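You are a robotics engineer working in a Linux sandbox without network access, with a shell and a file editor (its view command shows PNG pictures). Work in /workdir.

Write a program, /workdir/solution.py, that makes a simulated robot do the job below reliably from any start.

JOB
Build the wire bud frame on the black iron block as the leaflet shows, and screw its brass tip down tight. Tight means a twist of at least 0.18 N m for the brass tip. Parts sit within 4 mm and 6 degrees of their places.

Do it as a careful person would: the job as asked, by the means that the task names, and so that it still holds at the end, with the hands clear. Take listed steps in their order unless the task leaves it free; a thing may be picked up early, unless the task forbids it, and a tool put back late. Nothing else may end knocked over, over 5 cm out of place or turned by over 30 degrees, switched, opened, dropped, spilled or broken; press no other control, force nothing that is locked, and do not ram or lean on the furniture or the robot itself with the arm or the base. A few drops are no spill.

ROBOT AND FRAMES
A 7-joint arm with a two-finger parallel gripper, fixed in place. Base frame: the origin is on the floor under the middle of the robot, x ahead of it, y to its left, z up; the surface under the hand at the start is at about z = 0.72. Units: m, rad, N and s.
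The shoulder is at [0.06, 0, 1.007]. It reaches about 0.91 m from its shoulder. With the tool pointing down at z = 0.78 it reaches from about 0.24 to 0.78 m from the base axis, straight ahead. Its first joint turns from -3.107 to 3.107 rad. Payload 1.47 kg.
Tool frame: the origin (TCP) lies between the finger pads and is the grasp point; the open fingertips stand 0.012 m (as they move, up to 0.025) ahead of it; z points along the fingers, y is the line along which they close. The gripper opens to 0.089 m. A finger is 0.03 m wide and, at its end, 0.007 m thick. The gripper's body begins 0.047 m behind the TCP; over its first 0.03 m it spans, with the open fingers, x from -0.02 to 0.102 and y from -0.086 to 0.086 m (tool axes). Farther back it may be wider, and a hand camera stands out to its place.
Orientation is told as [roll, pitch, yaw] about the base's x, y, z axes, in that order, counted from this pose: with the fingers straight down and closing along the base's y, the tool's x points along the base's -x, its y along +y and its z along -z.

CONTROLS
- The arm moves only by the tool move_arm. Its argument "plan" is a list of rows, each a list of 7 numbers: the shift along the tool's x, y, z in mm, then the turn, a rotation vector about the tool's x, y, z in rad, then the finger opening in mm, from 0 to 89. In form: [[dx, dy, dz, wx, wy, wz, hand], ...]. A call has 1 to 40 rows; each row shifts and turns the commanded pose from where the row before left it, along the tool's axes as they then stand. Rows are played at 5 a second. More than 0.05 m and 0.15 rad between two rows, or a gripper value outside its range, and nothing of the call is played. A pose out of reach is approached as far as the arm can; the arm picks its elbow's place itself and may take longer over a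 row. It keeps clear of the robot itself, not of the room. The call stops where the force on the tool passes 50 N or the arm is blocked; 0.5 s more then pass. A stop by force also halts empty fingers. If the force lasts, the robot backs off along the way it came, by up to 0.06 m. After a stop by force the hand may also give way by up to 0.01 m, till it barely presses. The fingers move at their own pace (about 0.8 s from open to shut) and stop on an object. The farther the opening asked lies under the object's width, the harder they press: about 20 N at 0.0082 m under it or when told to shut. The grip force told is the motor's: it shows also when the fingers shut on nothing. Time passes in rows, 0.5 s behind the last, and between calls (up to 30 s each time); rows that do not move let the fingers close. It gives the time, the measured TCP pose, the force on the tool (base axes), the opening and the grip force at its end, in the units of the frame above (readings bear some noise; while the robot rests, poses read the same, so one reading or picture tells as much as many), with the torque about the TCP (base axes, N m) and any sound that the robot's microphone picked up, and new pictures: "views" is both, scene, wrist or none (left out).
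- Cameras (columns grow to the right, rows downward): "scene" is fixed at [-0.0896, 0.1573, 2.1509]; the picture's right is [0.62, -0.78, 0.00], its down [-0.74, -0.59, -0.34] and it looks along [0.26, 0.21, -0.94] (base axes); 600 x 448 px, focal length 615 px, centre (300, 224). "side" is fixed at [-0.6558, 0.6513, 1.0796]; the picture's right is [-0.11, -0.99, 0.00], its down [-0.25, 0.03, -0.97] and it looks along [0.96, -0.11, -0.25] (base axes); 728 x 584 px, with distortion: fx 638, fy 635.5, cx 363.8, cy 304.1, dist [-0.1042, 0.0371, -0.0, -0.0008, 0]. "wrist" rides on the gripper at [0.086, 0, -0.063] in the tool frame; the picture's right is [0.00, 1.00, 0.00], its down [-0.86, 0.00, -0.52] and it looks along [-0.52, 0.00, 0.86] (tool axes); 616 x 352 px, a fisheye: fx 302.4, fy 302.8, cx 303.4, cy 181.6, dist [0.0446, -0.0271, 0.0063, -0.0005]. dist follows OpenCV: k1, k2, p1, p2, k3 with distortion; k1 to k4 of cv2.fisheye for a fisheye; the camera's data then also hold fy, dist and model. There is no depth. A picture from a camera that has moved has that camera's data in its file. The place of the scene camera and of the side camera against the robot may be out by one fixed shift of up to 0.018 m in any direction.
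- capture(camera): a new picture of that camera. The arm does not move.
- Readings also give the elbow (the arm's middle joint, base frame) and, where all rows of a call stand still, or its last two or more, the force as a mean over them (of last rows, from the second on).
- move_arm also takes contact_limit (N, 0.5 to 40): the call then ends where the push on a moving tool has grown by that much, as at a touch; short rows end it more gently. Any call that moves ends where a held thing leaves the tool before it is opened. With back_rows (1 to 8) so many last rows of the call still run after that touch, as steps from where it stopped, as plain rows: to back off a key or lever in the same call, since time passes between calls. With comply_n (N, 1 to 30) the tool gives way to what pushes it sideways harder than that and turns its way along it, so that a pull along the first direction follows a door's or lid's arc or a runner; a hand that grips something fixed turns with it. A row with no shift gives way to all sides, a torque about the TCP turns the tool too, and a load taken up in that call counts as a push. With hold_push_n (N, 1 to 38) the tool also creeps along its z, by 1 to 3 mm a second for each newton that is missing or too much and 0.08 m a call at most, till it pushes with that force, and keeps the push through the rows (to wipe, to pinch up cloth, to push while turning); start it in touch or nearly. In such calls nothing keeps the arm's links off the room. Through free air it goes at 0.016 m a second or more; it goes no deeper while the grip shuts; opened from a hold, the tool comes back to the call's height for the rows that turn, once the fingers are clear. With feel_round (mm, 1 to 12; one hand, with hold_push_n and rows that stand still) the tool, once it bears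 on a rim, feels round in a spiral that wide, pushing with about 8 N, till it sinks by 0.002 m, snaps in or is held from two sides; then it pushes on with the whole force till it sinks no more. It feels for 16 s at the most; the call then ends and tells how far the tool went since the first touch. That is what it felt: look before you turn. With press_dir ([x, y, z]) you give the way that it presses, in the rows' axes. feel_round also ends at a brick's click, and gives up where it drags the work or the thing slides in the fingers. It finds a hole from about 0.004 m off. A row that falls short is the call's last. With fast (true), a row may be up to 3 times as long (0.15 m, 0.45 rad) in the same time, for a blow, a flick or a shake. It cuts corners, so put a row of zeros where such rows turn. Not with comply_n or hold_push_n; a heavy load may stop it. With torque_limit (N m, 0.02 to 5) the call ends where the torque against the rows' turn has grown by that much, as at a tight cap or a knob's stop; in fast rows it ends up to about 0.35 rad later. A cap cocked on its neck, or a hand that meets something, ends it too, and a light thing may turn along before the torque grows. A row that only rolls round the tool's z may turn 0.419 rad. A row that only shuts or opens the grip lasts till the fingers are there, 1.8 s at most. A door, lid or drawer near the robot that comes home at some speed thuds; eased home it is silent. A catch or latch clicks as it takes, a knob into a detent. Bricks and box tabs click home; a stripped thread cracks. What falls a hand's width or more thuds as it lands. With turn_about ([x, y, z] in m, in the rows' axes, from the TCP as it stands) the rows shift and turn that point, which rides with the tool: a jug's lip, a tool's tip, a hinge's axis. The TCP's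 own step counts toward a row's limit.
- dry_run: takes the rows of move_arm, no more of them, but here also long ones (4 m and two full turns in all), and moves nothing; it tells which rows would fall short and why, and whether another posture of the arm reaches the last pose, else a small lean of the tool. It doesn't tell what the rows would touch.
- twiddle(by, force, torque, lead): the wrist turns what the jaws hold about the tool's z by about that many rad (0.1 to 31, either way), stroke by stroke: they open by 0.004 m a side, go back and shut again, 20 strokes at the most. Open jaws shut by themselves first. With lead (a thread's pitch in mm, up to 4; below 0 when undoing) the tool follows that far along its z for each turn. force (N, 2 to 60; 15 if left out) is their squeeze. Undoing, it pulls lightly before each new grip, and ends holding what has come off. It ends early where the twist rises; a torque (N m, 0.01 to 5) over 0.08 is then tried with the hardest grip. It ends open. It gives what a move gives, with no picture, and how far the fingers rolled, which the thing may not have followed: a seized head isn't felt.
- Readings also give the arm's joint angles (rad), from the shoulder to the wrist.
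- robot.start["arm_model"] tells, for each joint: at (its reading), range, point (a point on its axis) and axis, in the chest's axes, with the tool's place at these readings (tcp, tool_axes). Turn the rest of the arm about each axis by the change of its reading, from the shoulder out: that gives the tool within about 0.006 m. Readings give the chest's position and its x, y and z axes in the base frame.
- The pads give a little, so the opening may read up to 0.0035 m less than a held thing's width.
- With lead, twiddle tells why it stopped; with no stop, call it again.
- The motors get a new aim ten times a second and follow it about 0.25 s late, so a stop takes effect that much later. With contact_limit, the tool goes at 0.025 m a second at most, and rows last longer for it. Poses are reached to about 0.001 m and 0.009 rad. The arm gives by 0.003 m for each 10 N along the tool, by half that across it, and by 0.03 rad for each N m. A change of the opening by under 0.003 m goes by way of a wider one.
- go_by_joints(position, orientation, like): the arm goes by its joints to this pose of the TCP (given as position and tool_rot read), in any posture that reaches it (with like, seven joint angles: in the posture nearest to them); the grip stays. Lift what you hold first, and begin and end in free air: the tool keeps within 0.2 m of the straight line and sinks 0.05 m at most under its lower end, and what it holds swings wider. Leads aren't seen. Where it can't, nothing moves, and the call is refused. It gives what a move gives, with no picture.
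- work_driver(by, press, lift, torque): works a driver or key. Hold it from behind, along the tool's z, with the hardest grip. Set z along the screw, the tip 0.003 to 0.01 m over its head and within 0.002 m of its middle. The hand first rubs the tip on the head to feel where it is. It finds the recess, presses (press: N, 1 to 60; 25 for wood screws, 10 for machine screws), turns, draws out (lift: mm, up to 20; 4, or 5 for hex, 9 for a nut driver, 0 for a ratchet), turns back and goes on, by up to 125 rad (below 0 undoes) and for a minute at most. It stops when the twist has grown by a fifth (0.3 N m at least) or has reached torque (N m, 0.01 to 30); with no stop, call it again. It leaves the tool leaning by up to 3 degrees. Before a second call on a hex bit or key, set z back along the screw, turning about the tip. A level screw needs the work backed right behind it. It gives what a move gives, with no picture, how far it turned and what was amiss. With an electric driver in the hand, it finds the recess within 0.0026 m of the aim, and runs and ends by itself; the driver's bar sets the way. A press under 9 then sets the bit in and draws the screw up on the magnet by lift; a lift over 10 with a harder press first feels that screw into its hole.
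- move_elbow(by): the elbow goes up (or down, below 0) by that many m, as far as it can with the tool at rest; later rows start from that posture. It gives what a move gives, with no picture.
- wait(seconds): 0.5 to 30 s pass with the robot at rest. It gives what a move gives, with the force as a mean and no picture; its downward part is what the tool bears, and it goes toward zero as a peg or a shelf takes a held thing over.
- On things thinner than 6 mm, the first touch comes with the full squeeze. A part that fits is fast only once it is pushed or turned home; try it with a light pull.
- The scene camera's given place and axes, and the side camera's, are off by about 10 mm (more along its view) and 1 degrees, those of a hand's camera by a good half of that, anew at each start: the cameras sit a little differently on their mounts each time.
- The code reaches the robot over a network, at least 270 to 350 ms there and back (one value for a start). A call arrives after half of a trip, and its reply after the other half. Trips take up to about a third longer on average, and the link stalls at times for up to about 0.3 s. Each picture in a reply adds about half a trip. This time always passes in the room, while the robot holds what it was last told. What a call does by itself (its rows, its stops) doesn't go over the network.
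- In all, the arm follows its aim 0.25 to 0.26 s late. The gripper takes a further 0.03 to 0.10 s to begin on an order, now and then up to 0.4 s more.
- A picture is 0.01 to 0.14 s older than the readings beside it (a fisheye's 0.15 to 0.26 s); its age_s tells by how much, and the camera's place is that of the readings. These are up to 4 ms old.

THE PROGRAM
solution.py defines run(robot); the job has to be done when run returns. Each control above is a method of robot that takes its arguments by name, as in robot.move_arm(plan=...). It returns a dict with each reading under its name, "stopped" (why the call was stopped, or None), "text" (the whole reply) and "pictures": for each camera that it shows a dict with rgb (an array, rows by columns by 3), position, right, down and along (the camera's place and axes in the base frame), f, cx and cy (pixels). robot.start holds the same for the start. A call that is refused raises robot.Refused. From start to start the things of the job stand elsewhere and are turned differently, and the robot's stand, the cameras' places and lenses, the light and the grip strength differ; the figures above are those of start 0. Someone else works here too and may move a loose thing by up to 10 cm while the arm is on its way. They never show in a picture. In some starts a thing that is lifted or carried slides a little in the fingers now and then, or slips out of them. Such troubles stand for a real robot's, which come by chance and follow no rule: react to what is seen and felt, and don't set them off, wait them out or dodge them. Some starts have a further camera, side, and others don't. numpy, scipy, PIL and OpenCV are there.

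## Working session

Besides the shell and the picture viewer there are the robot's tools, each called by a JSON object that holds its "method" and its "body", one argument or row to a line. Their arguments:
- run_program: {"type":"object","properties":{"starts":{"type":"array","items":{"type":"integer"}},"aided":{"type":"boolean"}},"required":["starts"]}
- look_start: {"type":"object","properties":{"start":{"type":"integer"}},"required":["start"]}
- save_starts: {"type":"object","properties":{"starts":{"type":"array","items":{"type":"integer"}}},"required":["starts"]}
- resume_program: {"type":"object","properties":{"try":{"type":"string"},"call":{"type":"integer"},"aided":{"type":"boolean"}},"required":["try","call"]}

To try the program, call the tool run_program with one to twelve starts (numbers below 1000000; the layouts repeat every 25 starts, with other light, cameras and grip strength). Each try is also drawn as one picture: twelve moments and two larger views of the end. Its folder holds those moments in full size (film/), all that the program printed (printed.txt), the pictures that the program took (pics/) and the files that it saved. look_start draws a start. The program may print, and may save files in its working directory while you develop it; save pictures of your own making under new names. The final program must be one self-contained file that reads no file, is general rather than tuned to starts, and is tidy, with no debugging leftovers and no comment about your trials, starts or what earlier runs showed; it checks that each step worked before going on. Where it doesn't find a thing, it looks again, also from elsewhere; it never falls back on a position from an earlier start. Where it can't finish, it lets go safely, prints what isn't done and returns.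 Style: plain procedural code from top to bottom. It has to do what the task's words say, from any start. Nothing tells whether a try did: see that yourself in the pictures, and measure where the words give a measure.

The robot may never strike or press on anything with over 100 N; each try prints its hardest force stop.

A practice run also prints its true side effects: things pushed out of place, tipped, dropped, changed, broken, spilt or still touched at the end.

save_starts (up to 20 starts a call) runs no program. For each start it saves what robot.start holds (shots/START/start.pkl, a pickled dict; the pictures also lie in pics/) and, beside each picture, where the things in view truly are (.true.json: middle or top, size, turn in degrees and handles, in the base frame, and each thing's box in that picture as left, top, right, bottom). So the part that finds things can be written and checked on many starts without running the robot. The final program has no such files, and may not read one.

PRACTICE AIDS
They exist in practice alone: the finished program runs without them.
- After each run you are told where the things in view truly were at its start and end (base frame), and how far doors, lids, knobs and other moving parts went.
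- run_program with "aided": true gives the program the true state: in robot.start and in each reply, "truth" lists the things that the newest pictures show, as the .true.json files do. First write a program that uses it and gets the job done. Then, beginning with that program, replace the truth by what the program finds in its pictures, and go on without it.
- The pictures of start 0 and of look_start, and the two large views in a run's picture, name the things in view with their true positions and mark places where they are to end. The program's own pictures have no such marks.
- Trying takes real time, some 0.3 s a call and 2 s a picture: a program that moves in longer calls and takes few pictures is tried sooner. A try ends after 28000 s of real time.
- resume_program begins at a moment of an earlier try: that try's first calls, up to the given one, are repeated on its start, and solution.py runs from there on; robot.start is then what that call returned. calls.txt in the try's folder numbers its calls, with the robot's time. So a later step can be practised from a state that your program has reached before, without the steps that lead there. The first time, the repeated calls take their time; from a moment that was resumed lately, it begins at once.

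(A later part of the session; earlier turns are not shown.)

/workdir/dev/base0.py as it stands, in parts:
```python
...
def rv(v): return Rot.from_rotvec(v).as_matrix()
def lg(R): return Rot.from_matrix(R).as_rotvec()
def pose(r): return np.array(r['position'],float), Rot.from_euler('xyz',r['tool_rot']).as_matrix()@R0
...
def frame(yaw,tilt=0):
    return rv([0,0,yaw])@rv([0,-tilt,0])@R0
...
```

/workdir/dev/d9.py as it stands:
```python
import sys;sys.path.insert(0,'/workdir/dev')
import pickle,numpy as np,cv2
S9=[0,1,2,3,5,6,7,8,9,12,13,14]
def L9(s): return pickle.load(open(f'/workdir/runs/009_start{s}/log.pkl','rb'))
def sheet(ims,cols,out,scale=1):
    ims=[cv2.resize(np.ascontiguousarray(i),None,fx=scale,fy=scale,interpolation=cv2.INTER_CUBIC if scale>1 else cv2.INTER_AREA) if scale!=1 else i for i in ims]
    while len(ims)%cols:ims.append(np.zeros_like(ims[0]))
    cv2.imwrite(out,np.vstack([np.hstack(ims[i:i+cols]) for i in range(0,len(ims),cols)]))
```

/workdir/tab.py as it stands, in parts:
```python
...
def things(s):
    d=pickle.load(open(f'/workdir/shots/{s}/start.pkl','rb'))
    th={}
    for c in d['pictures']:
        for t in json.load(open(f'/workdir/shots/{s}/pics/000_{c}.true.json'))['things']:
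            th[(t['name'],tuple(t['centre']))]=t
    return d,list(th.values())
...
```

View /workdir/v/a.png

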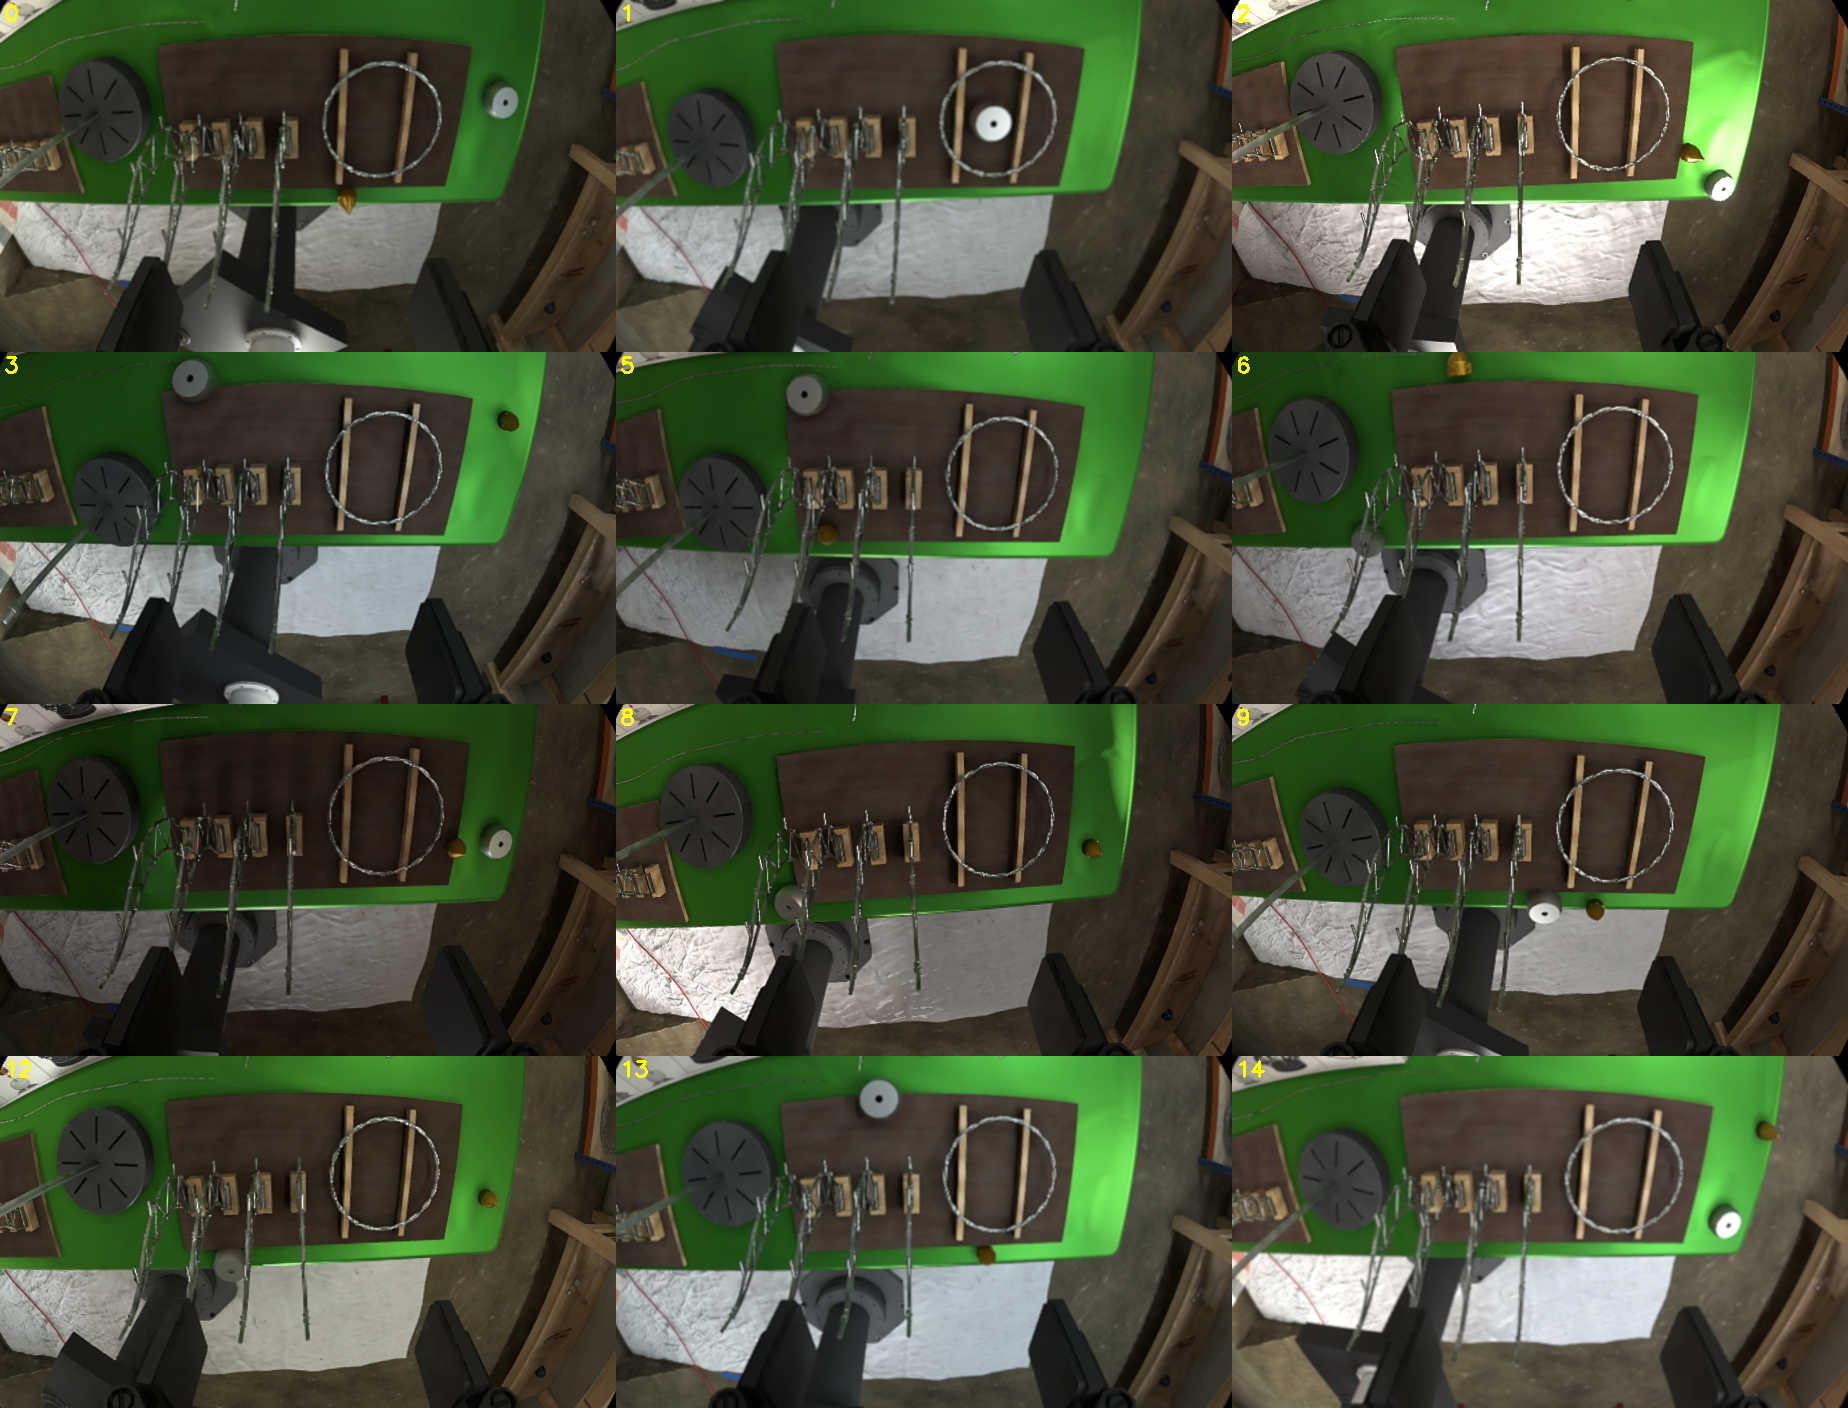

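```bash
cd /workdir; for s in 0 1 8; do cut -c1-110 runs/009_start$s/printed.txt | sed 's/stop None.*//' ; echo; done; python3 -c "
import sys;sys.path.insert(0,'dev')
from d9 import *
print(L9(0)[0]['text'])"
```

```text
mv [0.1317 0.4377 1.08  ] err [ 0.2 -1.1  0.4] [-2.  0.  0.] 
ik [ 1.15 -0.2  -0.    1.93  0.    1.41 -0.  ] 9.25623744851685e-09
gj err [ 0.6 -0.4 -0.2] [ 0.002  -0.     -0.0006] None [1.148, -0.199, -0.002, 1.93, 0.002, 1.41, -0.003] 4.7
mv [0.2982 0.4837 1.0192] err [-0.8  0.4  0.3] [-2.  4.  3.] 
mv [0.3098 0.5111 1.0192] err [-0.6  0.1  0.7] [-3.  2.  0.] 
mv [0.2865 0.5296 1.0192] err [-0.7 -0.4  1.2] [-5.  2.  3.] 
mv [0.2614 0.5048 1.0192] err [-0.5 -0.8  0.8] [-5. -3. -1.] 
mv [0.2264 0.6198 0.9753] err [-0.9 -0.5  0.5] [ 2. -2.  4.] 
mv [0.1049 0.66   1.0214] err [-0.4 -0.2  0.7] [ 1. -0.  1.] 
mv [0.0015 0.714  0.9854] err [-0.9  0.4  0.4] [-5.  3.  2.] 
mv [0.0634 0.6506 1.    ] err [-0.6  1.3  0.5] [1. 5. 3.] 
mv [0.1504 0.5596 1.    ] err [-0.8  0.8  0.5] [1. 5. 2.] 
mv [0.3374 0.3826 1.    ] err [-1.2 -0.5  0.2] [1. 5. 3.] 
mv [0.4264 0.2936 1.    ] err [-0.5 -0.2  0.1] [1. 5. 3.] 
mv [0.4264 0.2936 1.02  ] err [-1.2  0.1  0.3] [-0.  5.  2.] 
mv [0.4776 0.3206 1.0203] err [-1.  -0.4  0.3] [1. 3. 2.] 
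mv [0.6648 0.154  1.0138] err [-0.2 -0.5  0.6] [1. 5. 2.] 
mv [0.6758 0.1255 1.    ] err [-0.9  0.1  0. ] [ 2.  2. -1.] 
mv [0.6722 0.1419 1.    ] err [-0.9 -0.6  1.1] [-2. -0.  2.] 
mv [0.426  0.1659 1.0048] err [-1.3 -0.3  0.5] [-0.  3.  6.] 
mv [0.4187 0.1811 1.0048] err [-0.4 -0.1  0.7] [-2. -0.  1.] 
mv [0.4187 0.1811 1.0048] err [-0.3 -0.1  0.7] [-2. -0.  2.] 

mv [0.4129 0.2708 1.08  ] err [0.  0.2 0.7] [0. 0. 0.] 
ik [ 0.7  -0.2  -0.    1.93 -0.    1.41 -0.  ] 7.879879358649153e-09
gj err [0.  0.6 0.4] [-0.004   0.     -0.0011] None [0.67, -0.197, 0.026, 1.925, 0.002, 1.414, -0.002] 5.5
mv [0.4647 0.3124 1.0192] err [ 0.2 -0.3 -1.3] [-5.  0. -1.] 
mv [0.4871 0.332  1.0192] err [-0.2 -0.6 -0.7] [ 0. -3.  1.] 
mv [0.4742 0.3589 1.0192] err [ 0.2 -0.3 -0.7] [ 5. -1.  1.] 
mv [0.4408 0.3476 1.0192] err [ 0.5 -0.6 -0.8] [-1.  5. -3.] 
mv [0.4597 0.4663 0.9753] err [-0.3 -0.6 -0.7] [5. 5. 2.] 
mv [0.2917 0.5638 1.0203] err [-1.3 -0.8  1.2] [3. 3. 2.] 
mv [0.1792 0.6534 0.9927] err [-1.  -1.2  1.3] [ 7. -3.  0.] 
mv [0.2523 0.5287 1.    ] err [-0.7 -1.1  0.7] [3. 3. 1.] 
mv [0.3393 0.4387 1.    ] err [-0.7 -0.2  0. ] [3. 3. 1.] 
mv [0.5613 0.2247 1.    ] err [-1.  -0.5 -0.7] [3. 3. 2.] 
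mv [0.6473 0.1317 1.    ] err [-0.8 -0.  -2.7] [6. 0. 2.] 
mv [0.6473 0.1317 1.02  ] err [-0.4 -0.2 -2.2] [6. 0. 2.] 
mv [0.6837 0.1544 1.0214] err [-0.7 -0.1 -1.4] [ 5. -1.  4.] 
mv [ 0.7871 -0.0067  1.0095] err [-0.8 -0.5 -3. ] [ 5. -3.  4.] 
mv [0.7168 0.0578 1.0023] err [-0.7  0.5 -3. ] [ 3. -6.  2.] 
mv [0.7151 0.0745 1.0023] err [-0.5  0.3 -2.7] [ 4. -4.  2.] 
mv [0.7034 0.3054 1.    ] err [ 0.2 -0.4 -0.6] [ 3. -4.  5.] 
mv [0.696  0.3205 1.    ] err [ 0.2 -0.5 -1.2] [ 6. -0.  5.] 
mv [0.696  0.3205 1.    ] err [ 0.3  0.3 -1.3] [ 4. -0.  5.] 

mv [0.1705 0.4831 1.08  ] err [-0.4  2.6  0.8] [-2.  0.  0.] 
ik [ 0.66 -0.2  -0.    1.93 -0.    1.41 -0.  ] 4.368626007890091e-09
gj err [-0.1  0.   0. ] [0.004  0.004  0.0014] None [0.695, -0.202, -0.033, 1.934, -0.003, 1.407, 0.005] 5.1
mv [0.5617 0.3634 1.0192] err [-0.7 -0.6 -1.2] [ 2.  7. -3.] 
mv [0.5742 0.3739 1.0196] err [ 0.4 -0.6 -1.8] [-7.  2.  1.] 
mv [0.5624 0.4012 1.02  ] err [ 0.6  0.  -0.7] [-4. -4.  2.] 
mv [0.5392 0.3994 1.0192] err [ 0.8 -0.8 -0.4] [ 5. -5. -1.] 
mv [0.5352 0.4962 0.9848] err [ 0.2 -0.3 -2.2] [ 5. -7. -5.] 
mv [0.3687 0.5548 1.0203] err [-0.3 -0.3 -0.4] [-5. -4. -4.] 
mv [0.2514 0.6327 0.9929] err [-1.1 -1.4 -2.5] [-4. -2. -0.] 
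mv [0.3263 0.5167 1.    ] err [ 0.6 -0.7 -2.2] [-4. -2. -3.] 
mv [0.4103 0.4237 1.    ] err [-2.6  1.2 -0.4] [-4. -2. -3.] 
mv [0.6193 0.2417 1.    ] err [-2.3  2.2  4. ] [-4. -2. -3.] 
mv [0.7083 0.1527 1.    ] err [-2.9  0.4  1.9] [-5. -7. -0.] 
mv [0.7083 0.1527 1.02  ] err [-2.   0.3  2.2] [-5. -7. -1.] 
mv [0.7207 0.171  1.0216] err [-0.7 -0.3  1.6] [-4. -5.  1.] 
mv [0.8246 0.0141 1.0027] err [ 2.5 -1.7  1.9] [-1. -5. -7.] 
mv [0.5499 0.2107 1.    ] err [-0.6  0.6  1.6] [-8.  4.  1.] 
mv [0.543 0.226 1.   ] err [ 0.6 -0.9 -0.5] [-5. -7. -3.] 
mv [ 0.7992 -0.0597  1.    ] err [0.  1.8 0.9] [-9. -1. -5.] 
mv [ 0.8003 -0.0429  1.    ] err [0.8 0.7 2.3] [-2. -7. -2.] 
mv [ 0.8003 -0.0429  1.    ] err [0.8 0.6 2.5] [-2. -7. -1.] 

time_s: 8.7
position: [0.2974, 0.4841, 1.0195]
tool_rot: [0.002, 0.004, 2.089]
wrist_force: [1.8, 0.0, -0.7]
ft_torque: [-0.01, -0.02, 0.03]
finger_gap: 0.0887
grasp_force: 0.1
joint angles: [1.08, 0.213, 0.04, 1.625, -0.01, 1.307, 2.173]
elbow: [0.1145, 0.1005, 1.2789]
joints allow a turn about the tool's z of: [0.873, -5.236]
chest position: [-0.0001, 0.0001, 1.007]
chest axes: [[1.0, 0.0, 0.0], [0.0, 1.0, 0.0], [0.0, 0.0, 1.0]]
```

```bash
cd /workdir; cat > /tmp/a.py <<'E'
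import sys,re;sys.path.insert(0,'dev')
from d9 import *
from base0 import *
np.set_printoptions(precision=1,suppress=True,linewidth=200)
for s in S9:
    txt=open(f'runs/009_start{s}/printed.txt').read().splitlines()
    g=[l for l in txt if l.startswith('gj')][0]
    a=re.findall(r'\[([^\]]*)\]',g);ep=np.array(a[0].split(),float)/1000;er=np.array(a[1].split(),float)
    L=L9(s);mv=[l for l in txt if l.startswith('mv')][1:]
    K=[t for t in L[0]['truth'] if t['name']=='iron block'][0]['centre'];az=np.arctan2(K[1],K[0]-.06)
    pq=np.array([.06+.42*np.cos(az),.42*np.sin(az),1.08]);Rq=frame(az+np.pi)
    ps=pq+ep;Rs=Rq@rv(er)
    E=[];i=0
    ms=[l for j,l in enumerate(mv) if j!=11][:17]
    for r,l in zip(L,ms):
        a=re.findall(r'\[([^\]]*)\]',l);pm=np.array(a[0].split(),float);e=np.array(a[2].split(),float)/1000
        P,Q=pose(r);Rm=Q@rv(-e)
        pt=pq+Rq@Rs.T@(pm-ps);Rt=Rq@Rs.T@Rm
        E.append(np.r_[P-pm,e,P-pt,lg(Rt.T@Q)]*1000)
    E=np.array(E);print(s,'sync',E[:,:3].std(0),E[:,3:6].std(0),' req',E[:,6:9].mean(0),E[:,6:9].std(0),E[:,9:].mean(0),E[:,9:].std(0))
E
python3 /tmp/a.py
```

```text
0 sync [0.3 0.5 0.3] [2.4 2.5 1.7]  req [-0.3 -0.4  0.2] [0.3 0.5 0.6] [0.5 1.8 1.5] [2.8 2.  1.7]
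1 sync [0.5 0.4 1.3] [2.9 3.3 2. ]  req [-0.3  0.1 -0.3] [0.6 0.6 0.5] [ 0.6 -0.1  0.4] [1.8 2.5 1.8]
2 sync [1.5 1.  1. ] [2.8 2.6 2. ]  req [-0.   0.1 -0.3] [1.9 1.  0.8] [-0.3 -0.9 -0.7] [2.3 1.8 1.9]
3 sync [1.6 2.3 1.6] [3.4 3.4 1.9]  req [ 0.2 -0.2 -0. ] [1.2 1.3 1.2] [ 0.1  0.3 -0.3] [2.  1.7 2. ]
5 sync [1.1 0.8 1.2] [2.7 3.6 1.1]  req [-0.1 -0.1  0.1] [0.7 0.8 0.9] [ 0.6 -0.3  0.4] [1.6 2.7 1.2]
6 sync [1.4 1.3 1.2] [2.7 3.3 2. ]  req [0.2 0.3 0.9] [1.4 1.3 1.7] [-0.6  1.1 -1.6] [2.5 2.  2.1]
7 sync [1.1 1.  1.7] [4.4 2.7 1.9]  req [-0.  -0.5  0.1] [0.9 1.  0.8] [ 0.6 -1.5  0.4] [2.4 1.8 1.9]
8 sync [1.3 1.  1.8] [3.9 3.9 2.5]  req [-0.3  0.1  0.5] [1.3 1.  1.2] [-0.6 -0.1 -0.1] [2.2 2.3 2.2]
9 sync [0.9 0.9 1.1] [3.4 2.1 2. ]  req [-0.  -0.6 -0.8] [0.9 0.9 1.1] [ 0.3 -2.1 -1. ] [2.5 2.1 1.9]
12 sync [1.  0.9 1. ] [2.5 3.2 1.6]  req [ 0.9  0.1 -0.6] [0.7 0.7 0.8] [-0.1  0.2 -1. ] [1.6 2.7 1.6]
13 sync [1.3 0.8 0.8] [2.  2.9 2.1]  req [ 0.1 -0.6 -0.4] [1.2 0.8 0.6] [-0.1  0.6  0.2] [2.4 2.5 1.9]
14 sync [2.3 1.  1.1] [2.4 2.  1.9]  req [-0.3 -0.3 -1. ] [1.8 1.1 1.3] [-0.1  1.8  0.4] [1.4 2.1 1.9]
```

```bash
cd /workdir; python3 -c "
from tab import *
for s in range(0,40):
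    d,T=things(s)
    print(s,d['position'],d['tool_rot'],d['joint angles']) if s<25 or s%5==0 else 0
print(d['arm_model']); print(d.keys())
"; cat runs/009_start5/printed.txt | head -3 | cut -c1-200;  cat runs/009_start13/printed.txt | head -3| cut -c1-200
```

```text
0 [0.1317, 0.4377, 1.0124] [0.0, 0.0, 0.0] [1.368, -0.113, 0.038, 2.035, 0.005, 1.22, -1.737]
1 [0.4129, 0.2708, 1.0247] [0.0, 0.0, 0.0] [0.66, -0.113, -0.005, 1.998, 0.0, 1.255, -2.485]
2 [0.3407, -0.2295, 0.9873] [0.0, 0.0, 0.0] [-0.777, -0.377, 0.08, 2.354, 0.031, 1.162, 2.428]
3 [-0.0777, 0.4898, 1.0638] [0.0, 0.0, 0.0] [1.834, 0.101, 0.012, 1.642, -0.002, 1.398, -1.295]
4 [0.4582, 0.0658, 1.0664] [0.0, 0.0, -0.002] [1.585, -0.696, -1.025, 1.984, -0.579, 1.567, -2.456]
5 [0.4568, -0.1506, 1.058] [0.0, 0.0, 0.0] [-0.815, -0.204, 0.407, 1.979, 0.082, 1.353, 2.707]
6 [0.3221, 0.3605, 0.99] [0.0, 0.0, 0.0] [0.935, -0.094, 0.007, 2.079, 0.0, 1.157, -2.199]
7 [0.318, -0.3837, 1.021] [0.0, 0.0, 0.0] [-0.983, -0.052, 0.003, 1.944, 0.0, 1.25, 2.162]
8 [0.1705, 0.4831, 0.9913] [0.0, 0.0, 0.0] [1.344, 0.072, 0.003, 1.887, 0.0, 1.183, -1.796]
9 [0.4076, 0.2194, 1.08] [0.0, 0.0, 0.0] [0.869, -0.239, -0.267, 1.957, -0.063, 1.415, -2.522]
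10 [0.4526, -0.2835, 1.0058] [0.0, 0.0, 0.0] [-0.593, 0.026, -0.031, 1.899, 0.0, 1.216, 2.515]
11 [0.2808, 0.3598, 0.9967] [0.0, 0.0, 0.0] [1.014, -0.176, 0.007, 2.145, 0.002, 1.173, -2.121]
12 [0.1855, 0.3407, 0.9902] [0.0, -0.002, 0.0] [1.196, -0.375, 0.021, 2.346, 0.007, 1.173, -1.929]
13 [0.4989, -0.19, 0.9747] [0.0, 0.0, 0.0] [-0.11, 0.026, -0.302, 1.99, 0.009, 1.126, 2.724]
14 [0.3173, -0.2816, 1.0755] [0.0, 0.0, 0.0] [-0.806, -0.33, -0.021, 2.063, -0.007, 1.407, 2.318]
15 [0.2776, -0.4333, 1.0279] [0.0, 0.0, 0.0] [-1.087, 0.021, -0.017, 1.841, 0.0, 1.279, 2.035]
16 [0.3667, 0.3616, 1.0214] [0.0, 0.0, 0.0] [0.833, -0.014, 0.035, 1.899, 0.0, 1.255, -2.274]
17 [0.2809, -0.2557, 1.0681] [-0.001, 0.0, 0.0] [-0.827, -0.48, -0.024, 2.204, -0.01, 1.415, 2.295]
18 [0.1541, 0.3995, 1.0681] [0.0, 0.0, 0.0] [1.311, -0.232, 0.024, 1.995, 0.005, 1.379, -1.806]
19 [0.459, -0.0611, 1.0417] [0.0, 0.0, 0.0] [-1.653, -0.813, 1.063, 2.04, 0.688, 1.576, 2.382]
20 [0.0336, 0.3892, 1.0703] [0.0, 0.0, 0.0] [1.627, -0.302, 0.01, 2.053, 0.003, 1.391, -1.506]
21 [0.3928, -0.1135, 1.0717] [0.0, 0.0, 0.0] [-1.602, -0.812, 0.843, 2.115, 0.572, 1.628, 2.232]
22 [0.3916, 0.0046, 1.0631] [0.0, 0.0, 0.0] [0.958, -0.698, -0.668, 2.215, -0.41, 1.515, -2.702]
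23 [0.4333, 0.3122, 0.9968] [0.0, 0.0, 0.0] [0.658, 0.038, 0.04, 1.911, -0.002, 1.194, -2.443]
24 [0.4023, 0.0159, 1.0824] [0.0, 0.0, 0.0] [1.026, -0.654, -0.686, 2.128, -0.396, 1.553, -2.684]
25 [0.2071, 0.4087, 1.0385] [0.0, 0.0, 0.0] [1.21, -0.152, 0.016, 2.0, 0.002, 1.293, -1.918]
30 [0.4112, -0.3407, 1.0532] [0.0, 0.0, 0.0] [-1.009, 0.035, 0.243, 1.756, -0.009, 1.354, 2.377]
35 [0.4233, 0.3259, 1.0464] [0.0, 0.0, 0.0] [0.7, 0.028, 0.031, 1.78, -0.002, 1.333, -2.41]
{'at': [-0.72326, -0.19565, 0.37856, 2.03278, 0.07487, 1.29172, 2.76966], 'range': [[-3.05433, 3.05433], [-2.02458, 2.05949], [-3.05433, 3.05433], [-0.05236, 3.15905], [-3.05433, 3.05433], [-1.65806, 3.10669], [-3.05433, 3.05433]], 'point': [[0.06, 0.0, 0.0], [0.06, 0.0, 0.0], [0.0173, 0.0377, 0.2874], [0.066, 0.0206, 0.2969], [0.3947, -0.1014, 0.2768], [0.3947, -0.1014, 0.2768], [0.4655, -0.129, 0.1798]], 'axis': [[0.0, 0.0, 1.0], [0.6619, 0.7496, 0.0], [-0.1458, 0.1287, 0.9809], [0.3432, 0.9365, -0.0719], [0.8956, -0.3494, -0.2754], [0.3635, 0.9316, 0.0001], [0.0001, 0.0, -1.0]], 'slides': [False, False, False, False, False, False, False], 'tcp': [0.4655, -0.129, 0.0301], 'tool_axes': [[-1.0, 0.0, -0.0001], [0.0, 1.0, 0.0], [0.0001, 0.0, -1.0]]}
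dict_keys(['stopped', 'text', 'time_s', 'position', 'tool_rot', 'wrist_force', 'ft_torque', 'finger_gap', 'grasp_force', 'joint angles', 'elbow', 'chest position', 'chest axes', 'pictures', 'arm_model'])
mv [ 0.4568 -0.1506  1.08  ] err [-0.1  0.2  0.6] [0. 0. 0.] stop None F [0.4, 0.2, -0.5] None T [0.0, -0.04, -0.01] gap 0.089 0.0 t 1.1
ik [ 0.04 -0.2   0.    1.93  0.    1.41  0.  ] 6.665013977098121e-09
gj err [-0.1 -0.2  0. ] [-0.004  -0.002   0.0036] None [0.035, -0.197, 0.007, 1.927, -0.002, 1.414, 0.005] 5.5
mv [ 0.4989 -0.19    1.08  ] err [ 0.9  0.8 -1.2] [ 0. -1.  0.] stop None F [0.2, 0.3, -0.1] None T [-0.02, -0.02, 0.0] gap 0.0889 0.1 t 1.6
ik [-0.01 -0.2   0.    1.93  0.    1.41  0.  ] 8.124971340296695e-09
gj err [-0.3  0.1 -0.1] [0.003  0.002  0.0008] None [-0.01, -0.202, 0.002, 1.932, 0.003, 1.408, 0.0] 6.0
```

```bash
mkdir -p /workdir/src; cd /workdir; cat > src/a_head.py <<'E'
"""Builds the wire bud frame on the iron block: ribs, band, hoops, crown cup and brass tip.

Lengths are in metres and angles in radians; finger openings are in millimetres.
"""
from types import SimpleNamespace

import cv2
import numpy as np
from scipy import ndimage
from scipy.optimize import least_squares
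from scipy.spatial.transform import Rotation

UP = np.array([0.0, 0.0, 1.0])
MM = 0.001

# The robot.
TOOL_DOWN = np.diag([-1.0, 1.0, -1.0])
SHOULDER = np.array([0.06, 0.0, 1.007])
CAMERA_AT = np.array([0.086, 0.0, -0.063])
CAMERA_PITCH = 0.543

# The block, with heights counted from its top.
BLOCK_HEIGHT = 0.030
SLOT_MIDDLE = 0.043
SLOT_DEPTH = 0.024

S = SimpleNamespace()


class Unfinished(Exception):
    """A step that cannot be completed."""


# ---------------------------------------------------------------- geometry

def turn(vector):
    return Rotation.from_rotvec(vector).as_matrix()


def turn_of(matrix):
    return Rotation.from_matrix(matrix).as_rotvec()


def wrap(angle, period=2 * np.pi):
    return (angle + period / 2) % period - period / 2


def heading(angle):
    """Level unit vectors for one angle or an array of angles."""
    return np.stack([np.cos(angle), np.sin(angle), np.zeros_like(angle)], -1)


def angle_of(vector):
    return float(np.arctan2(vector[1], vector[0]))


def bearing(point):
    """Direction of a point as seen from the shoulder."""
    return angle_of(point - SHOULDER)


def unit(vector):
    return vector / np.linalg.norm(vector)


def level(vector):
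    return np.array([vector[0], vector[1], 0.0])


def at_height(point, z):
    return np.array([point[0], point[1], z])


def upright(yaw):
    """Tool axes with the fingers straight down and the camera on the side that yaw points to."""
    return turn(UP * (yaw + np.pi)) @ TOOL_DOWN

E
cat > src/c_cam.py <<'E'

# ---------------------------------------------------------------- pictures

def camera(picture, mount=None):
    """Place and axes of the hand's camera, with the error of its mount taken out."""
    mount = S.mount if mount is None else mount
    axes = Rotation.from_matrix(np.stack([picture["right"], picture["down"], picture["along"]], 1)).as_matrix()
    return np.asarray(picture["position"]) + axes @ mount[:3], axes @ turn(mount[3:])


def project(picture, points, mount=None):
    """Pixels (column, row) at which the fisheye shows these points."""
    place, axes = camera(picture, mount)
    local = (points - place) @ axes
    radius = np.hypot(local[..., 0], local[..., 1]) + 1e-12
    angle = np.arctan2(radius, local[..., 2])
    bent = angle * (1 + np.polyval([*picture["dist"][::-1], 0], np.minimum(angle, 1.5) ** 2)) / radius
    return np.stack([picture["f"] * local[..., 0] * bent + picture["cx"],
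                     picture["fy"] * local[..., 1] * bent + picture["cy"]], -1)


def sample(picture, points):
    """Colours at a two-dimensional array of points; NaN outside the picture."""
    pixels = project(picture, points).astype(np.float32)
    return cv2.remap(picture["rgb"].astype(np.float32), pixels[..., 0], pixels[..., 1], cv2.INTER_LINEAR,
                     borderMode=cv2.BORDER_CONSTANT, borderValue=(np.nan,) * 3)


def patch(centre, yaw, along, across):
    """A level grid of points, indexed by the offsets along yaw and to the left of it."""
    return centre + along[:, None, None] * heading(yaw) + across[None, :, None] * heading(yaw + np.pi / 2)


def span(half, step):
    count = int(round(half / step))
    return np.arange(-count, count + 1) * step


def shares(colours):
    """Red, green and blue as parts of their sum, and the brightness."""
    total = colours.sum(-1) + 3.0
    return (colours[..., 0] + 1) / total, (colours[..., 1] + 1) / total, (colours[..., 2] + 1) / total, total / 3


def ramp(value, low, high):
    return np.nan_to_num(np.clip((value - low) / (high - low), 0, 1))


def correlate(image, kernel):
    return cv2.filter2D(image.astype(np.float32), -1, kernel.astype(np.float32), borderType=cv2.BORDER_CONSTANT)

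E
cat > src/d_block.py <<'E'

# ---------------------------------------------------------------- seeing the block

def spot_block(picture, centre, half):
    """Best match of the grey disc with eight dark slots near centre: score, middle of its top, yaw."""
    step = 1.5 * MM
    points = patch(centre, 0.0, span(half, step), span(half, step))
    red, green, blue, light = shares(sample(picture, points))
    light = np.nan_to_num(light)
    closed = cv2.morphologyEx(light, cv2.MORPH_CLOSE, np.ones((7, 7), np.uint8))
    dark = np.minimum((closed - light) / (closed + 10), 0.5)
    grey = ramp(np.maximum(red, green) - blue, 0.10, 0.05) * ramp(closed, 200, 150) * ramp(closed, 8, 16)
    x, y = np.meshgrid(span(0.066, step), span(0.066, step), indexing="ij")
    radius, angle = np.hypot(x, y), np.arctan2(y, x)
    disc = (radius < 0.064).astype(float)
    greyness = correlate(grey, disc / disc.sum())
    best = (0.0, centre, 0.0)
    for yaw in np.arange(-22.5, 22.5, 3.0) * np.pi / 180:
        aside = radius * np.abs(np.sin(wrap(angle - yaw, np.pi / 4)))
        slots = np.exp(-(aside / 0.0018) ** 2) * (np.abs(radius - SLOT_MIDDLE) < 0.0165)
        plain = disc * (aside > 0.004)
        score = correlate(dark, slots / slots.sum() - plain / plain.sum()) * greyness ** 2
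        peak = np.unravel_index(score.argmax(), score.shape)
        if score[peak] > best[0]:
            best = (float(score[peak]), points[peak], yaw)
    return best


def slot_pixels(picture, block, yaw):
    """The middles of the slots that lie in plain view: pairs of slot number and pixel."""
    along, across = span(0.023, 0.25 * MM), span(0.008, 0.25 * MM)
    middle = np.abs(along) < 0.010
    found = []
    for slot in range(8):
        way = yaw + slot * np.pi / 4
        centre = block + SLOT_MIDDLE * heading(way)
        light = sample(picture, patch(centre, way, along, across)).mean(-1)
        if np.isnan(light).any():
            continue
        dark = 1 - light / np.median(light)
        profile = dark[middle].mean(0)
        if profile.max() < 0.35 or dark.min() < -0.45:
            continue
        weight = np.clip(profile - 0.3 * profile.max(), 0, None)
        aside = weight @ across / weight.sum()
        lengthwise = dark[:, np.abs(across - aside) < MM].mean(1)
        weight = np.clip(lengthwise / max(np.median(lengthwise[middle]), 0.01), 0.25, 0.75) - 0.25
        if abs(weight.sum() * 0.5 * MM - 0.033) < 0.003:
            outward = weight @ along / weight.sum()
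            found.append((slot, project(picture, centre + outward * heading(way) + aside * heading(way + np.pi / 2))))
    return found


def slot_misses(sights, block, yaw, mount):
    misses = [project(picture, block + SLOT_MIDDLE * heading(yaw + slot * np.pi / 4), mount) - pixel
              for picture, slot, pixel in sights]
    return np.ravel(misses)


def fit_mount(pictures):
    """Finds the camera's mount and the block together; gives the number of slots used and their scatter."""
    guesses = [spot_block(picture, S.block, 0.11)[1:] for picture in pictures]
    for _ in range(3):
        sights = []
        for picture, (block, yaw) in zip(pictures, guesses):
            sights += [(picture, *seen) for seen in slot_pixels(picture, block, S.yaw + wrap(yaw - S.yaw, np.pi / 4))]
        if len(sights) < 12:
            return len(sights), np.inf

        def misses(x):
            return np.r_[slot_misses(sights, x[6:9], x[9], x[:6]), x[:6] * 10]

        fit = least_squares(misses, np.r_[S.mount, S.block, S.yaw], x_scale=MM, loss="soft_l1", f_scale=0.3)
        S.mount, S.block, S.yaw = fit.x[:6], fit.x[6:9], fit.x[9]
        guesses = [(S.block, S.yaw)] * len(pictures)
    return len(sights), float(np.std(fit.fun))

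E
cat > dev/t1.py <<'E'
import sys,time;sys.path.insert(0,'dev')
from d9 import *
for f in 'a_head c_cam d_block'.split():exec(open(f'src/{f}.py').read())
np.set_printoptions(precision=2,suppress=True,linewidth=200)
out={}
for s in S9:
    L=L9(s);S.mount=np.zeros(6)
    tb=[t for t in L[0]['truth'] if t['name']=='iron block'][0];b=at_height(tb['centre'],.75)
    o=[]
    for i in (0,5,6,11,12):
        pic=L[i]['pictures']['wrist'];t=time.time()
        sc,c,y=spot_block(pic,at_height(pic['position'],.75),.5)
        o.append(f'{sc:.2f}/{np.linalg.norm(c-b)*1000:.0f}')
    pic=L[0]['pictures']['wrist']
    _,S.block,S.yaw=spot_block(pic,b,.2)
    t=time.time();n,sd=fit_mount([r['pictures']['wrist'] for r in L[:5]])
    print(s,o,n,round(sd,2),S.mount*1000,(S.block-b)*1000,round(np.degrees(wrap(S.yaw-np.radians(tb['yaw']),np.pi/4)),2),round(time.time()-t,1))
    out[s]=(S.mount,S.block,S.yaw)
pickle.dump(out,open('dev/cal9.pkl','wb'))
E
python3 dev/t1.py
```

```text
0 ['0.32/6', '0.30/1', '0.04/618', '0.29/10', '0.03/608'] 38 0.18 [ 2.17  1.81 -4.09 -1.17  8.23 -1.72] [ 0.06 -0.04  9.15] 0.46 3.8
1 ['0.29/5', '0.23/9', '0.18/12', '0.22/9', '0.04/367'] 39 0.29 [  1.28  10.9  -25.36  -3.28  14.98  -9.06] [-0.59  0.29 26.36] 0.78 3.8
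2 ['0.30/3', '0.32/10', '0.27/11', '0.32/4', '0.03/375'] 37 0.19 [  4.    -1.26  -9.91 -17.39  -1.83  -1.93] [-0.85  0.49 -0.38] -0.2 3.7
3 ['0.34/7', '0.33/7', '0.07/264', '0.24/7', '0.06/791'] 38 0.25 [  1.19 -15.04  21.63 -19.27   6.66  -4.65] [  0.63   0.09 -25.99] 0.22 3.1
5 ['0.36/2', '0.32/5', '0.20/8', '0.31/4', '0.07/357'] 38 0.24 [ -7.61   7.26 -25.71  -9.06  16.24   3.31] [ 0.16 -0.46 21.52] -0.64 4.1
6 ['0.35/5', '0.36/7', '0.19/13', '0.29/4', '0.04/395'] 36 0.14 [-2.45  9.95 -6.34  0.39  5.76 -6.59] [ 0.94 -0.29 13.07] 0.48 2.4
7 ['0.29/5', '0.29/9', '0.17/10', '0.29/10', '0.03/281'] 37 0.21 [ 1.08 -7.48 22.06 -8.99 -4.89 16.4 ] [  1.18   0.72 -17.85] -1.04 4.8
8 ['0.31/1', '0.35/3', '0.23/3', '0.33/7', '0.06/404'] 38 0.29 [ -2.44   5.73 -12.31   4.77   6.54  -4.81] [-0.14 -1.78  9.51] 0.59 3.1
9 ['0.32/6', '0.33/9', '0.08/196', '0.30/3', '0.04/327'] 38 0.22 [-0.1  -5.41  2.16  7.26  9.72 -4.79] [-0.28  0.62 -7.56] -0.66 4.1
12 ['0.30/8', '0.32/7', '0.19/6', '0.31/12', '0.07/337'] 36 0.25 [ -3.02   2.67 -11.07  -5.49  -5.99 -18.11] [-1.   -1.64  5.1 ] 0.17 2.9
13 ['0.32/2', '0.30/1', '0.06/341', '0.26/8', '0.06/824'] 40 0.21 [-0.81  0.77 -2.16  6.54 -7.39 15.04] [-0.47 -0.27 -3.65] -0.72 4.6
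14 ['0.33/7', '0.26/5', '0.20/9', '0.20/7', '0.04/369'] 38 0.23 [-8.11 -8.03  6.59 -8.69  5.97 -3.72] [ 0.57  0.32 -9.04] 0.15 4.6
```

```bash
cd /workdir; cat > src/b_move.py <<'E'

# ---------------------------------------------------------------- moving

def reading():
    """The measured place and axes of the tool."""
    axes = Rotation.from_euler("xyz", S.reply["tool_rot"]).as_matrix() @ TOOL_DOWN
    return np.array(S.reply["position"], float), axes


def stretch(place, axes):
    """Distance from the shoulder to the wrist; the arm is straight at 0.649."""
    arm = place - SHOULDER
    axial = arm @ axes[:, 2]
    return float(np.hypot(np.linalg.norm(arm - axial * axes[:, 2]) - 0.076, axial - 0.247))


def leaned(place, axes, angle):
    """The axes turned so that the fingers point away from the robot."""
    return turn(heading(bearing(place) - np.pi / 2) * angle) @ axes


def within_reach(place, axes, limit=0.63):
    """The axes, leaned no more than the arm needs to get there."""
    for angle in np.arange(0.0, 1.3, 0.02):
        if stretch(place, leaned(place, axes, angle)) < limit:
            break
    return leaned(place, axes, angle)


def lean_and_roll(place, axes):
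    """Splits tool axes into a lean from the vertical and the wrist's roll from its middle."""
    pivot = np.cross(-UP, axes[:, 2])
    lean = pivot / max(np.linalg.norm(pivot), 1e-9) * np.arccos(np.clip(-axes[2, 2], -1, 1))
    return lean, wrap(angle_of(turn(-lean) @ axes[:, 0]) - bearing(place))


def line(start, end, step=0.045, swing=0.14):
    """Poses along a straight line, turning the shortest way."""
    rotation = turn_of(start[1].T @ end[1])
    count = max(1, int(np.ceil(max(np.linalg.norm(end[0] - start[0]) / step, np.linalg.norm(rotation) / swing))))
    return [(start[0] + (end[0] - start[0]) * k / count, start[1] @ turn(rotation * k / count))
            for k in range(1, count + 1)]


def arc(start, end):
    """Poses along a curve round the robot that keeps the wrist's roll within its range."""
    def numbers(pose):
        lean, roll = lean_and_roll(*pose)
        return np.r_[np.linalg.norm(level(pose[0] - SHOULDER)), bearing(pose[0]), pose[0][2], roll, lean]

    def pose_of(x):
        place = at_height(SHOULDER + x[0] * heading(x[1]), x[2])
        return place, within_reach(place, turn(x[4:]) @ upright(x[1] + x[3]), limit)

    limit = max(0.63, stretch(*start), stretch(*end)) + 0.002
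    first, last = numbers(start), numbers(end)
    way = np.hypot(max(first[0], last[0]) * (last[1] - first[1]), np.linalg.norm((last - first)[[0, 2]]))
    swing = np.hypot(last[1] + last[3] - first[1] - first[3], np.linalg.norm(last[4:] - first[4:]))
    count = max(1, int(np.ceil(max(way / 0.044, swing / 0.135))))
    poses = [start]
    for k in range(1, count + 1):
        poses += line(poses[-1], end if k == count else pose_of(first + (last - first) * k / count), 0.049, 0.148)
    return poses[1:]


def play(poses, still=0, views="none", **options):
    """Sends the tool through the poses and keeps track of its commanded pose. True if nothing stopped it."""
    poses = list(poses) + [poses[-1] if poses else S.pose] * still
    while poses:
        batch, poses = poses[:40], poses[40:]
        trail = [S.pose] + batch
        plan = [[*(a[1].T @ (b[0] - a[0]) / MM), *turn_of(a[1].T @ b[1]), S.opening] for a, b in zip(trail, batch)]
        S.reply = S.robot.move_arm(plan=np.array(plan, float).tolist(), views="none" if poses else views, **options)
        S.pose = batch[-1]
        place, axes = reading()
        if S.reply["stopped"]:
            steps = [pose for a, b in zip(trail, batch) for pose in line(a, b, 0.3 * MM, 0.003)]
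            S.pose = min(steps, key=lambda pose: np.linalg.norm(pose[0] - place)
                         + 0.1 * np.linalg.norm(turn_of(pose[1].T @ axes)))
        fell_short = "out of reach" in S.reply["text"]
        if fell_short or np.linalg.norm(S.pose[0] - place) > 0.008:
            S.pose = (place, axes)
        if fell_short or S.reply["stopped"]:
            return False
    return True


def move(place, axes=None, step=0.045, **options):
    """A straight move of the tool."""
    return play(line(S.pose, (place, S.pose[1] if axes is None else axes), step), **options)


def fingers(opening, still=2, **options):
    S.opening = opening
    play([], still, **options)


def joint_frames(angles):
    """Tool pose, joint points and joint axes of the arm at these joint angles."""
    model = S.robot.start["arm_model"]
    chest = np.array(S.robot.start["chest position"])
    rotation, shift, points, axes = np.eye(3), np.zeros(3), [], []
    for axis, point, angle, rest in zip(model["axis"], model["point"], angles, model["at"]):
        axis, point = unit(np.array(axis)), chest + point
        points.append(rotation @ point + shift)
        axes.append(rotation @ axis)
        step = turn(axis * (angle - rest))
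        shift, rotation = shift + rotation @ (point - step @ point), rotation @ step
    tool = rotation @ (chest + model["tcp"]) + shift, rotation @ np.array(model["tool_axes"]).T
    return tool, np.array(points), np.array(axes)


def plain_posture(place, axes):
    """Joint angles for a pose with the elbow up."""
    angles = np.array([bearing(place), 0, 0, 1.8, 0, 1.2, -lean_and_roll(place, axes)[1]])
    for _ in range(40):
        tool, points, joints = joint_frames(angles)
        jacobian = np.vstack([np.cross(joints, tool[0] - points).T, 0.3 * joints.T])
        jacobian[:, 2] = 0
        miss = np.r_[place - tool[0], 0.3 * turn_of(axes @ tool[1].T)]
        change = jacobian.T @ np.linalg.solve(jacobian @ jacobian.T + 1e-4 * np.eye(6), miss)
        angles += change / max(1.0, np.abs(change).max() / 0.3)
    return angles


def go_by_joints(place, axes):
    """Goes to a pose high over the table and takes up the plain posture there."""
    angles = Rotation.from_matrix(axes @ TOOL_DOWN).as_euler("xyz")
    try:
        S.reply = S.robot.go_by_joints(position=place.tolist(), orientation=angles.tolist(),
                                       like=plain_posture(place, axes).tolist())
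    except S.robot.Refused:
        return play(arc(S.pose, (place, axes)))
    S.pose = reading() if S.reply["stopped"] else (place, axes)
    return not S.reply["stopped"]


def viewpoint(target, distance, yaw, slant=0.3, floor=0.0):
    """A tool pose that shows the target from that distance, with the camera on the yaw side.

    slant is the angle between the line of sight and the fingers; floor is the lowest height of the tool.
    """
    for angle in np.arange(0.0, 1.3, 0.03):
        axes = leaned(target, upright(yaw), angle)
        sight = axes @ np.array([-np.sin(slant), 0, np.cos(slant)])
        place = target - sight * distance - axes @ CAMERA_AT
        place = place - sight * max(0.0, floor - place[2]) / max(-sight[2], 0.3)
        if stretch(place, axes) < 0.625:
            break
    return place, axes


def look_from(pose):
    """Goes there, comes to rest and takes a picture with the hand's camera."""
    play(arc(S.pose, pose), still=3, views="wrist")
    return S.reply["pictures"]["wrist"]

E
cat > dev/dbg.py <<'E'

import pickle as _pk
class Rec:
    def __init__(s, robot):
        s.r = robot; s.start = robot.start; s.Refused = robot.Refused; s.log = []; s.notes = []
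    def __getattr__(s, n):
        f = getattr(s.r, n)
        def g(**kw):
            r = f(**kw); d = dict(r); d['call'] = (n, kw); d['tag'] = getattr(S, 'tag', None)
            import sys
            fr = sys._getframe(1); st = []
            while fr and fr.f_code.co_name != 'run' and len(st) < 8:
                st.append(fr.f_code.co_name); fr = fr.f_back
            d['stack'] = st
            d['state'] = {k: _cp.deepcopy(v) for k, v in vars(S).items() if k not in ('robot', 'reply')}
            s.log.append(d); return r
        return g
import copy as _cp
def note(*a):
    S.robot.notes.append(f"[{len(S.robot.log)}|{S.reply['time_s']:.0f}] " + ' '.join(np.array2string(x, precision=2, suppress_small=True) if isinstance(x, np.ndarray) else f'{x:.3f}' if isinstance(x, float) else str(x) for x in a))
_run = run
def run(robot):
    R = Rec(robot)
    try:
        _run(R)
    except Exception:
        import traceback; t = traceback.format_exc(); R.notes.append(t); print(t[-400:])
    _pk.dump(R.log, open('log.pkl', 'wb')); open('notes.txt', 'w').write('\n'.join(R.notes) + '\n')
E
cat > dev/x1.py <<'E'
def run(robot):
    S.robot, S.reply, S.opening, S.mount = robot, robot.start, 89.0, np.zeros(6)
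    S.pose = reading()
    move(at_height(S.pose[0], 1.13))
    az = bearing(S.pose[0])*.6
    go_by_joints(*viewpoint(at_height(SHOULDER + .56*heading(az), .75), .44, az, .5))
    pic = look_from(S.pose)
    sc, S.block, S.yaw = spot_block(pic, at_height(pic['position'], .75), .55)
    note(sc, S.block)
    az = bearing(S.block)
    S.tag='cal'
    for y, d, sl in ((-2.4,.35,.3),(-1.2,.33,.0),(0,.36,.6),(1.2,.35,.3),(2.4,.36,.6)):
        look_from(viewpoint(S.block, d, az+y, sl, 1.02))
        S.tag='cap'; robot.capture(camera='wrist'); S.tag='still'; play([],1,views='wrist'); S.tag='cal'
    S.tag='tilt'
    for y in (-1.0,1.0):
        p,R=viewpoint(S.block-heading(az)*.02, .37, az+y*.5, .3)
        Q=turn(heading(az)*y*.45)
        look_from((S.block+Q@(p-S.block)+UP*.02,Q@R))
    S.tag='go'
    look_from((at_height(S.block-.03*heading(az),1.03),upright(az+.7)))
    S.tag='sx'
    for i in range(12): move(S.pose[0]+S.pose[1][:,1]*.0003,still=1)
    for i in range(8): move(S.pose[0]-S.pose[1][:,1]*.0003,still=1)
    S.tag='sr'
    for i in range(12): move(S.pose[0],S.pose[1]@turn([.002,0,0]),still=1)
    for i in range(12): move(S.pose[0],S.pose[1]@turn([-.002,0,0]),still=1)
    S.tag='dead'
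    p=at_height(S.block-.043*heading(az),1.03)
    play(arc(S.pose,(p,upright(az+np.pi-.001))),still=2,views='scene')
    move(p,upright(az+np.pi+.2),still=2)
E
cat src/a_head.py src/b_move.py src/c_cam.py src/d_block.py dev/x1.py dev/dbg.py > solution.py
```

```text
(no output)
```

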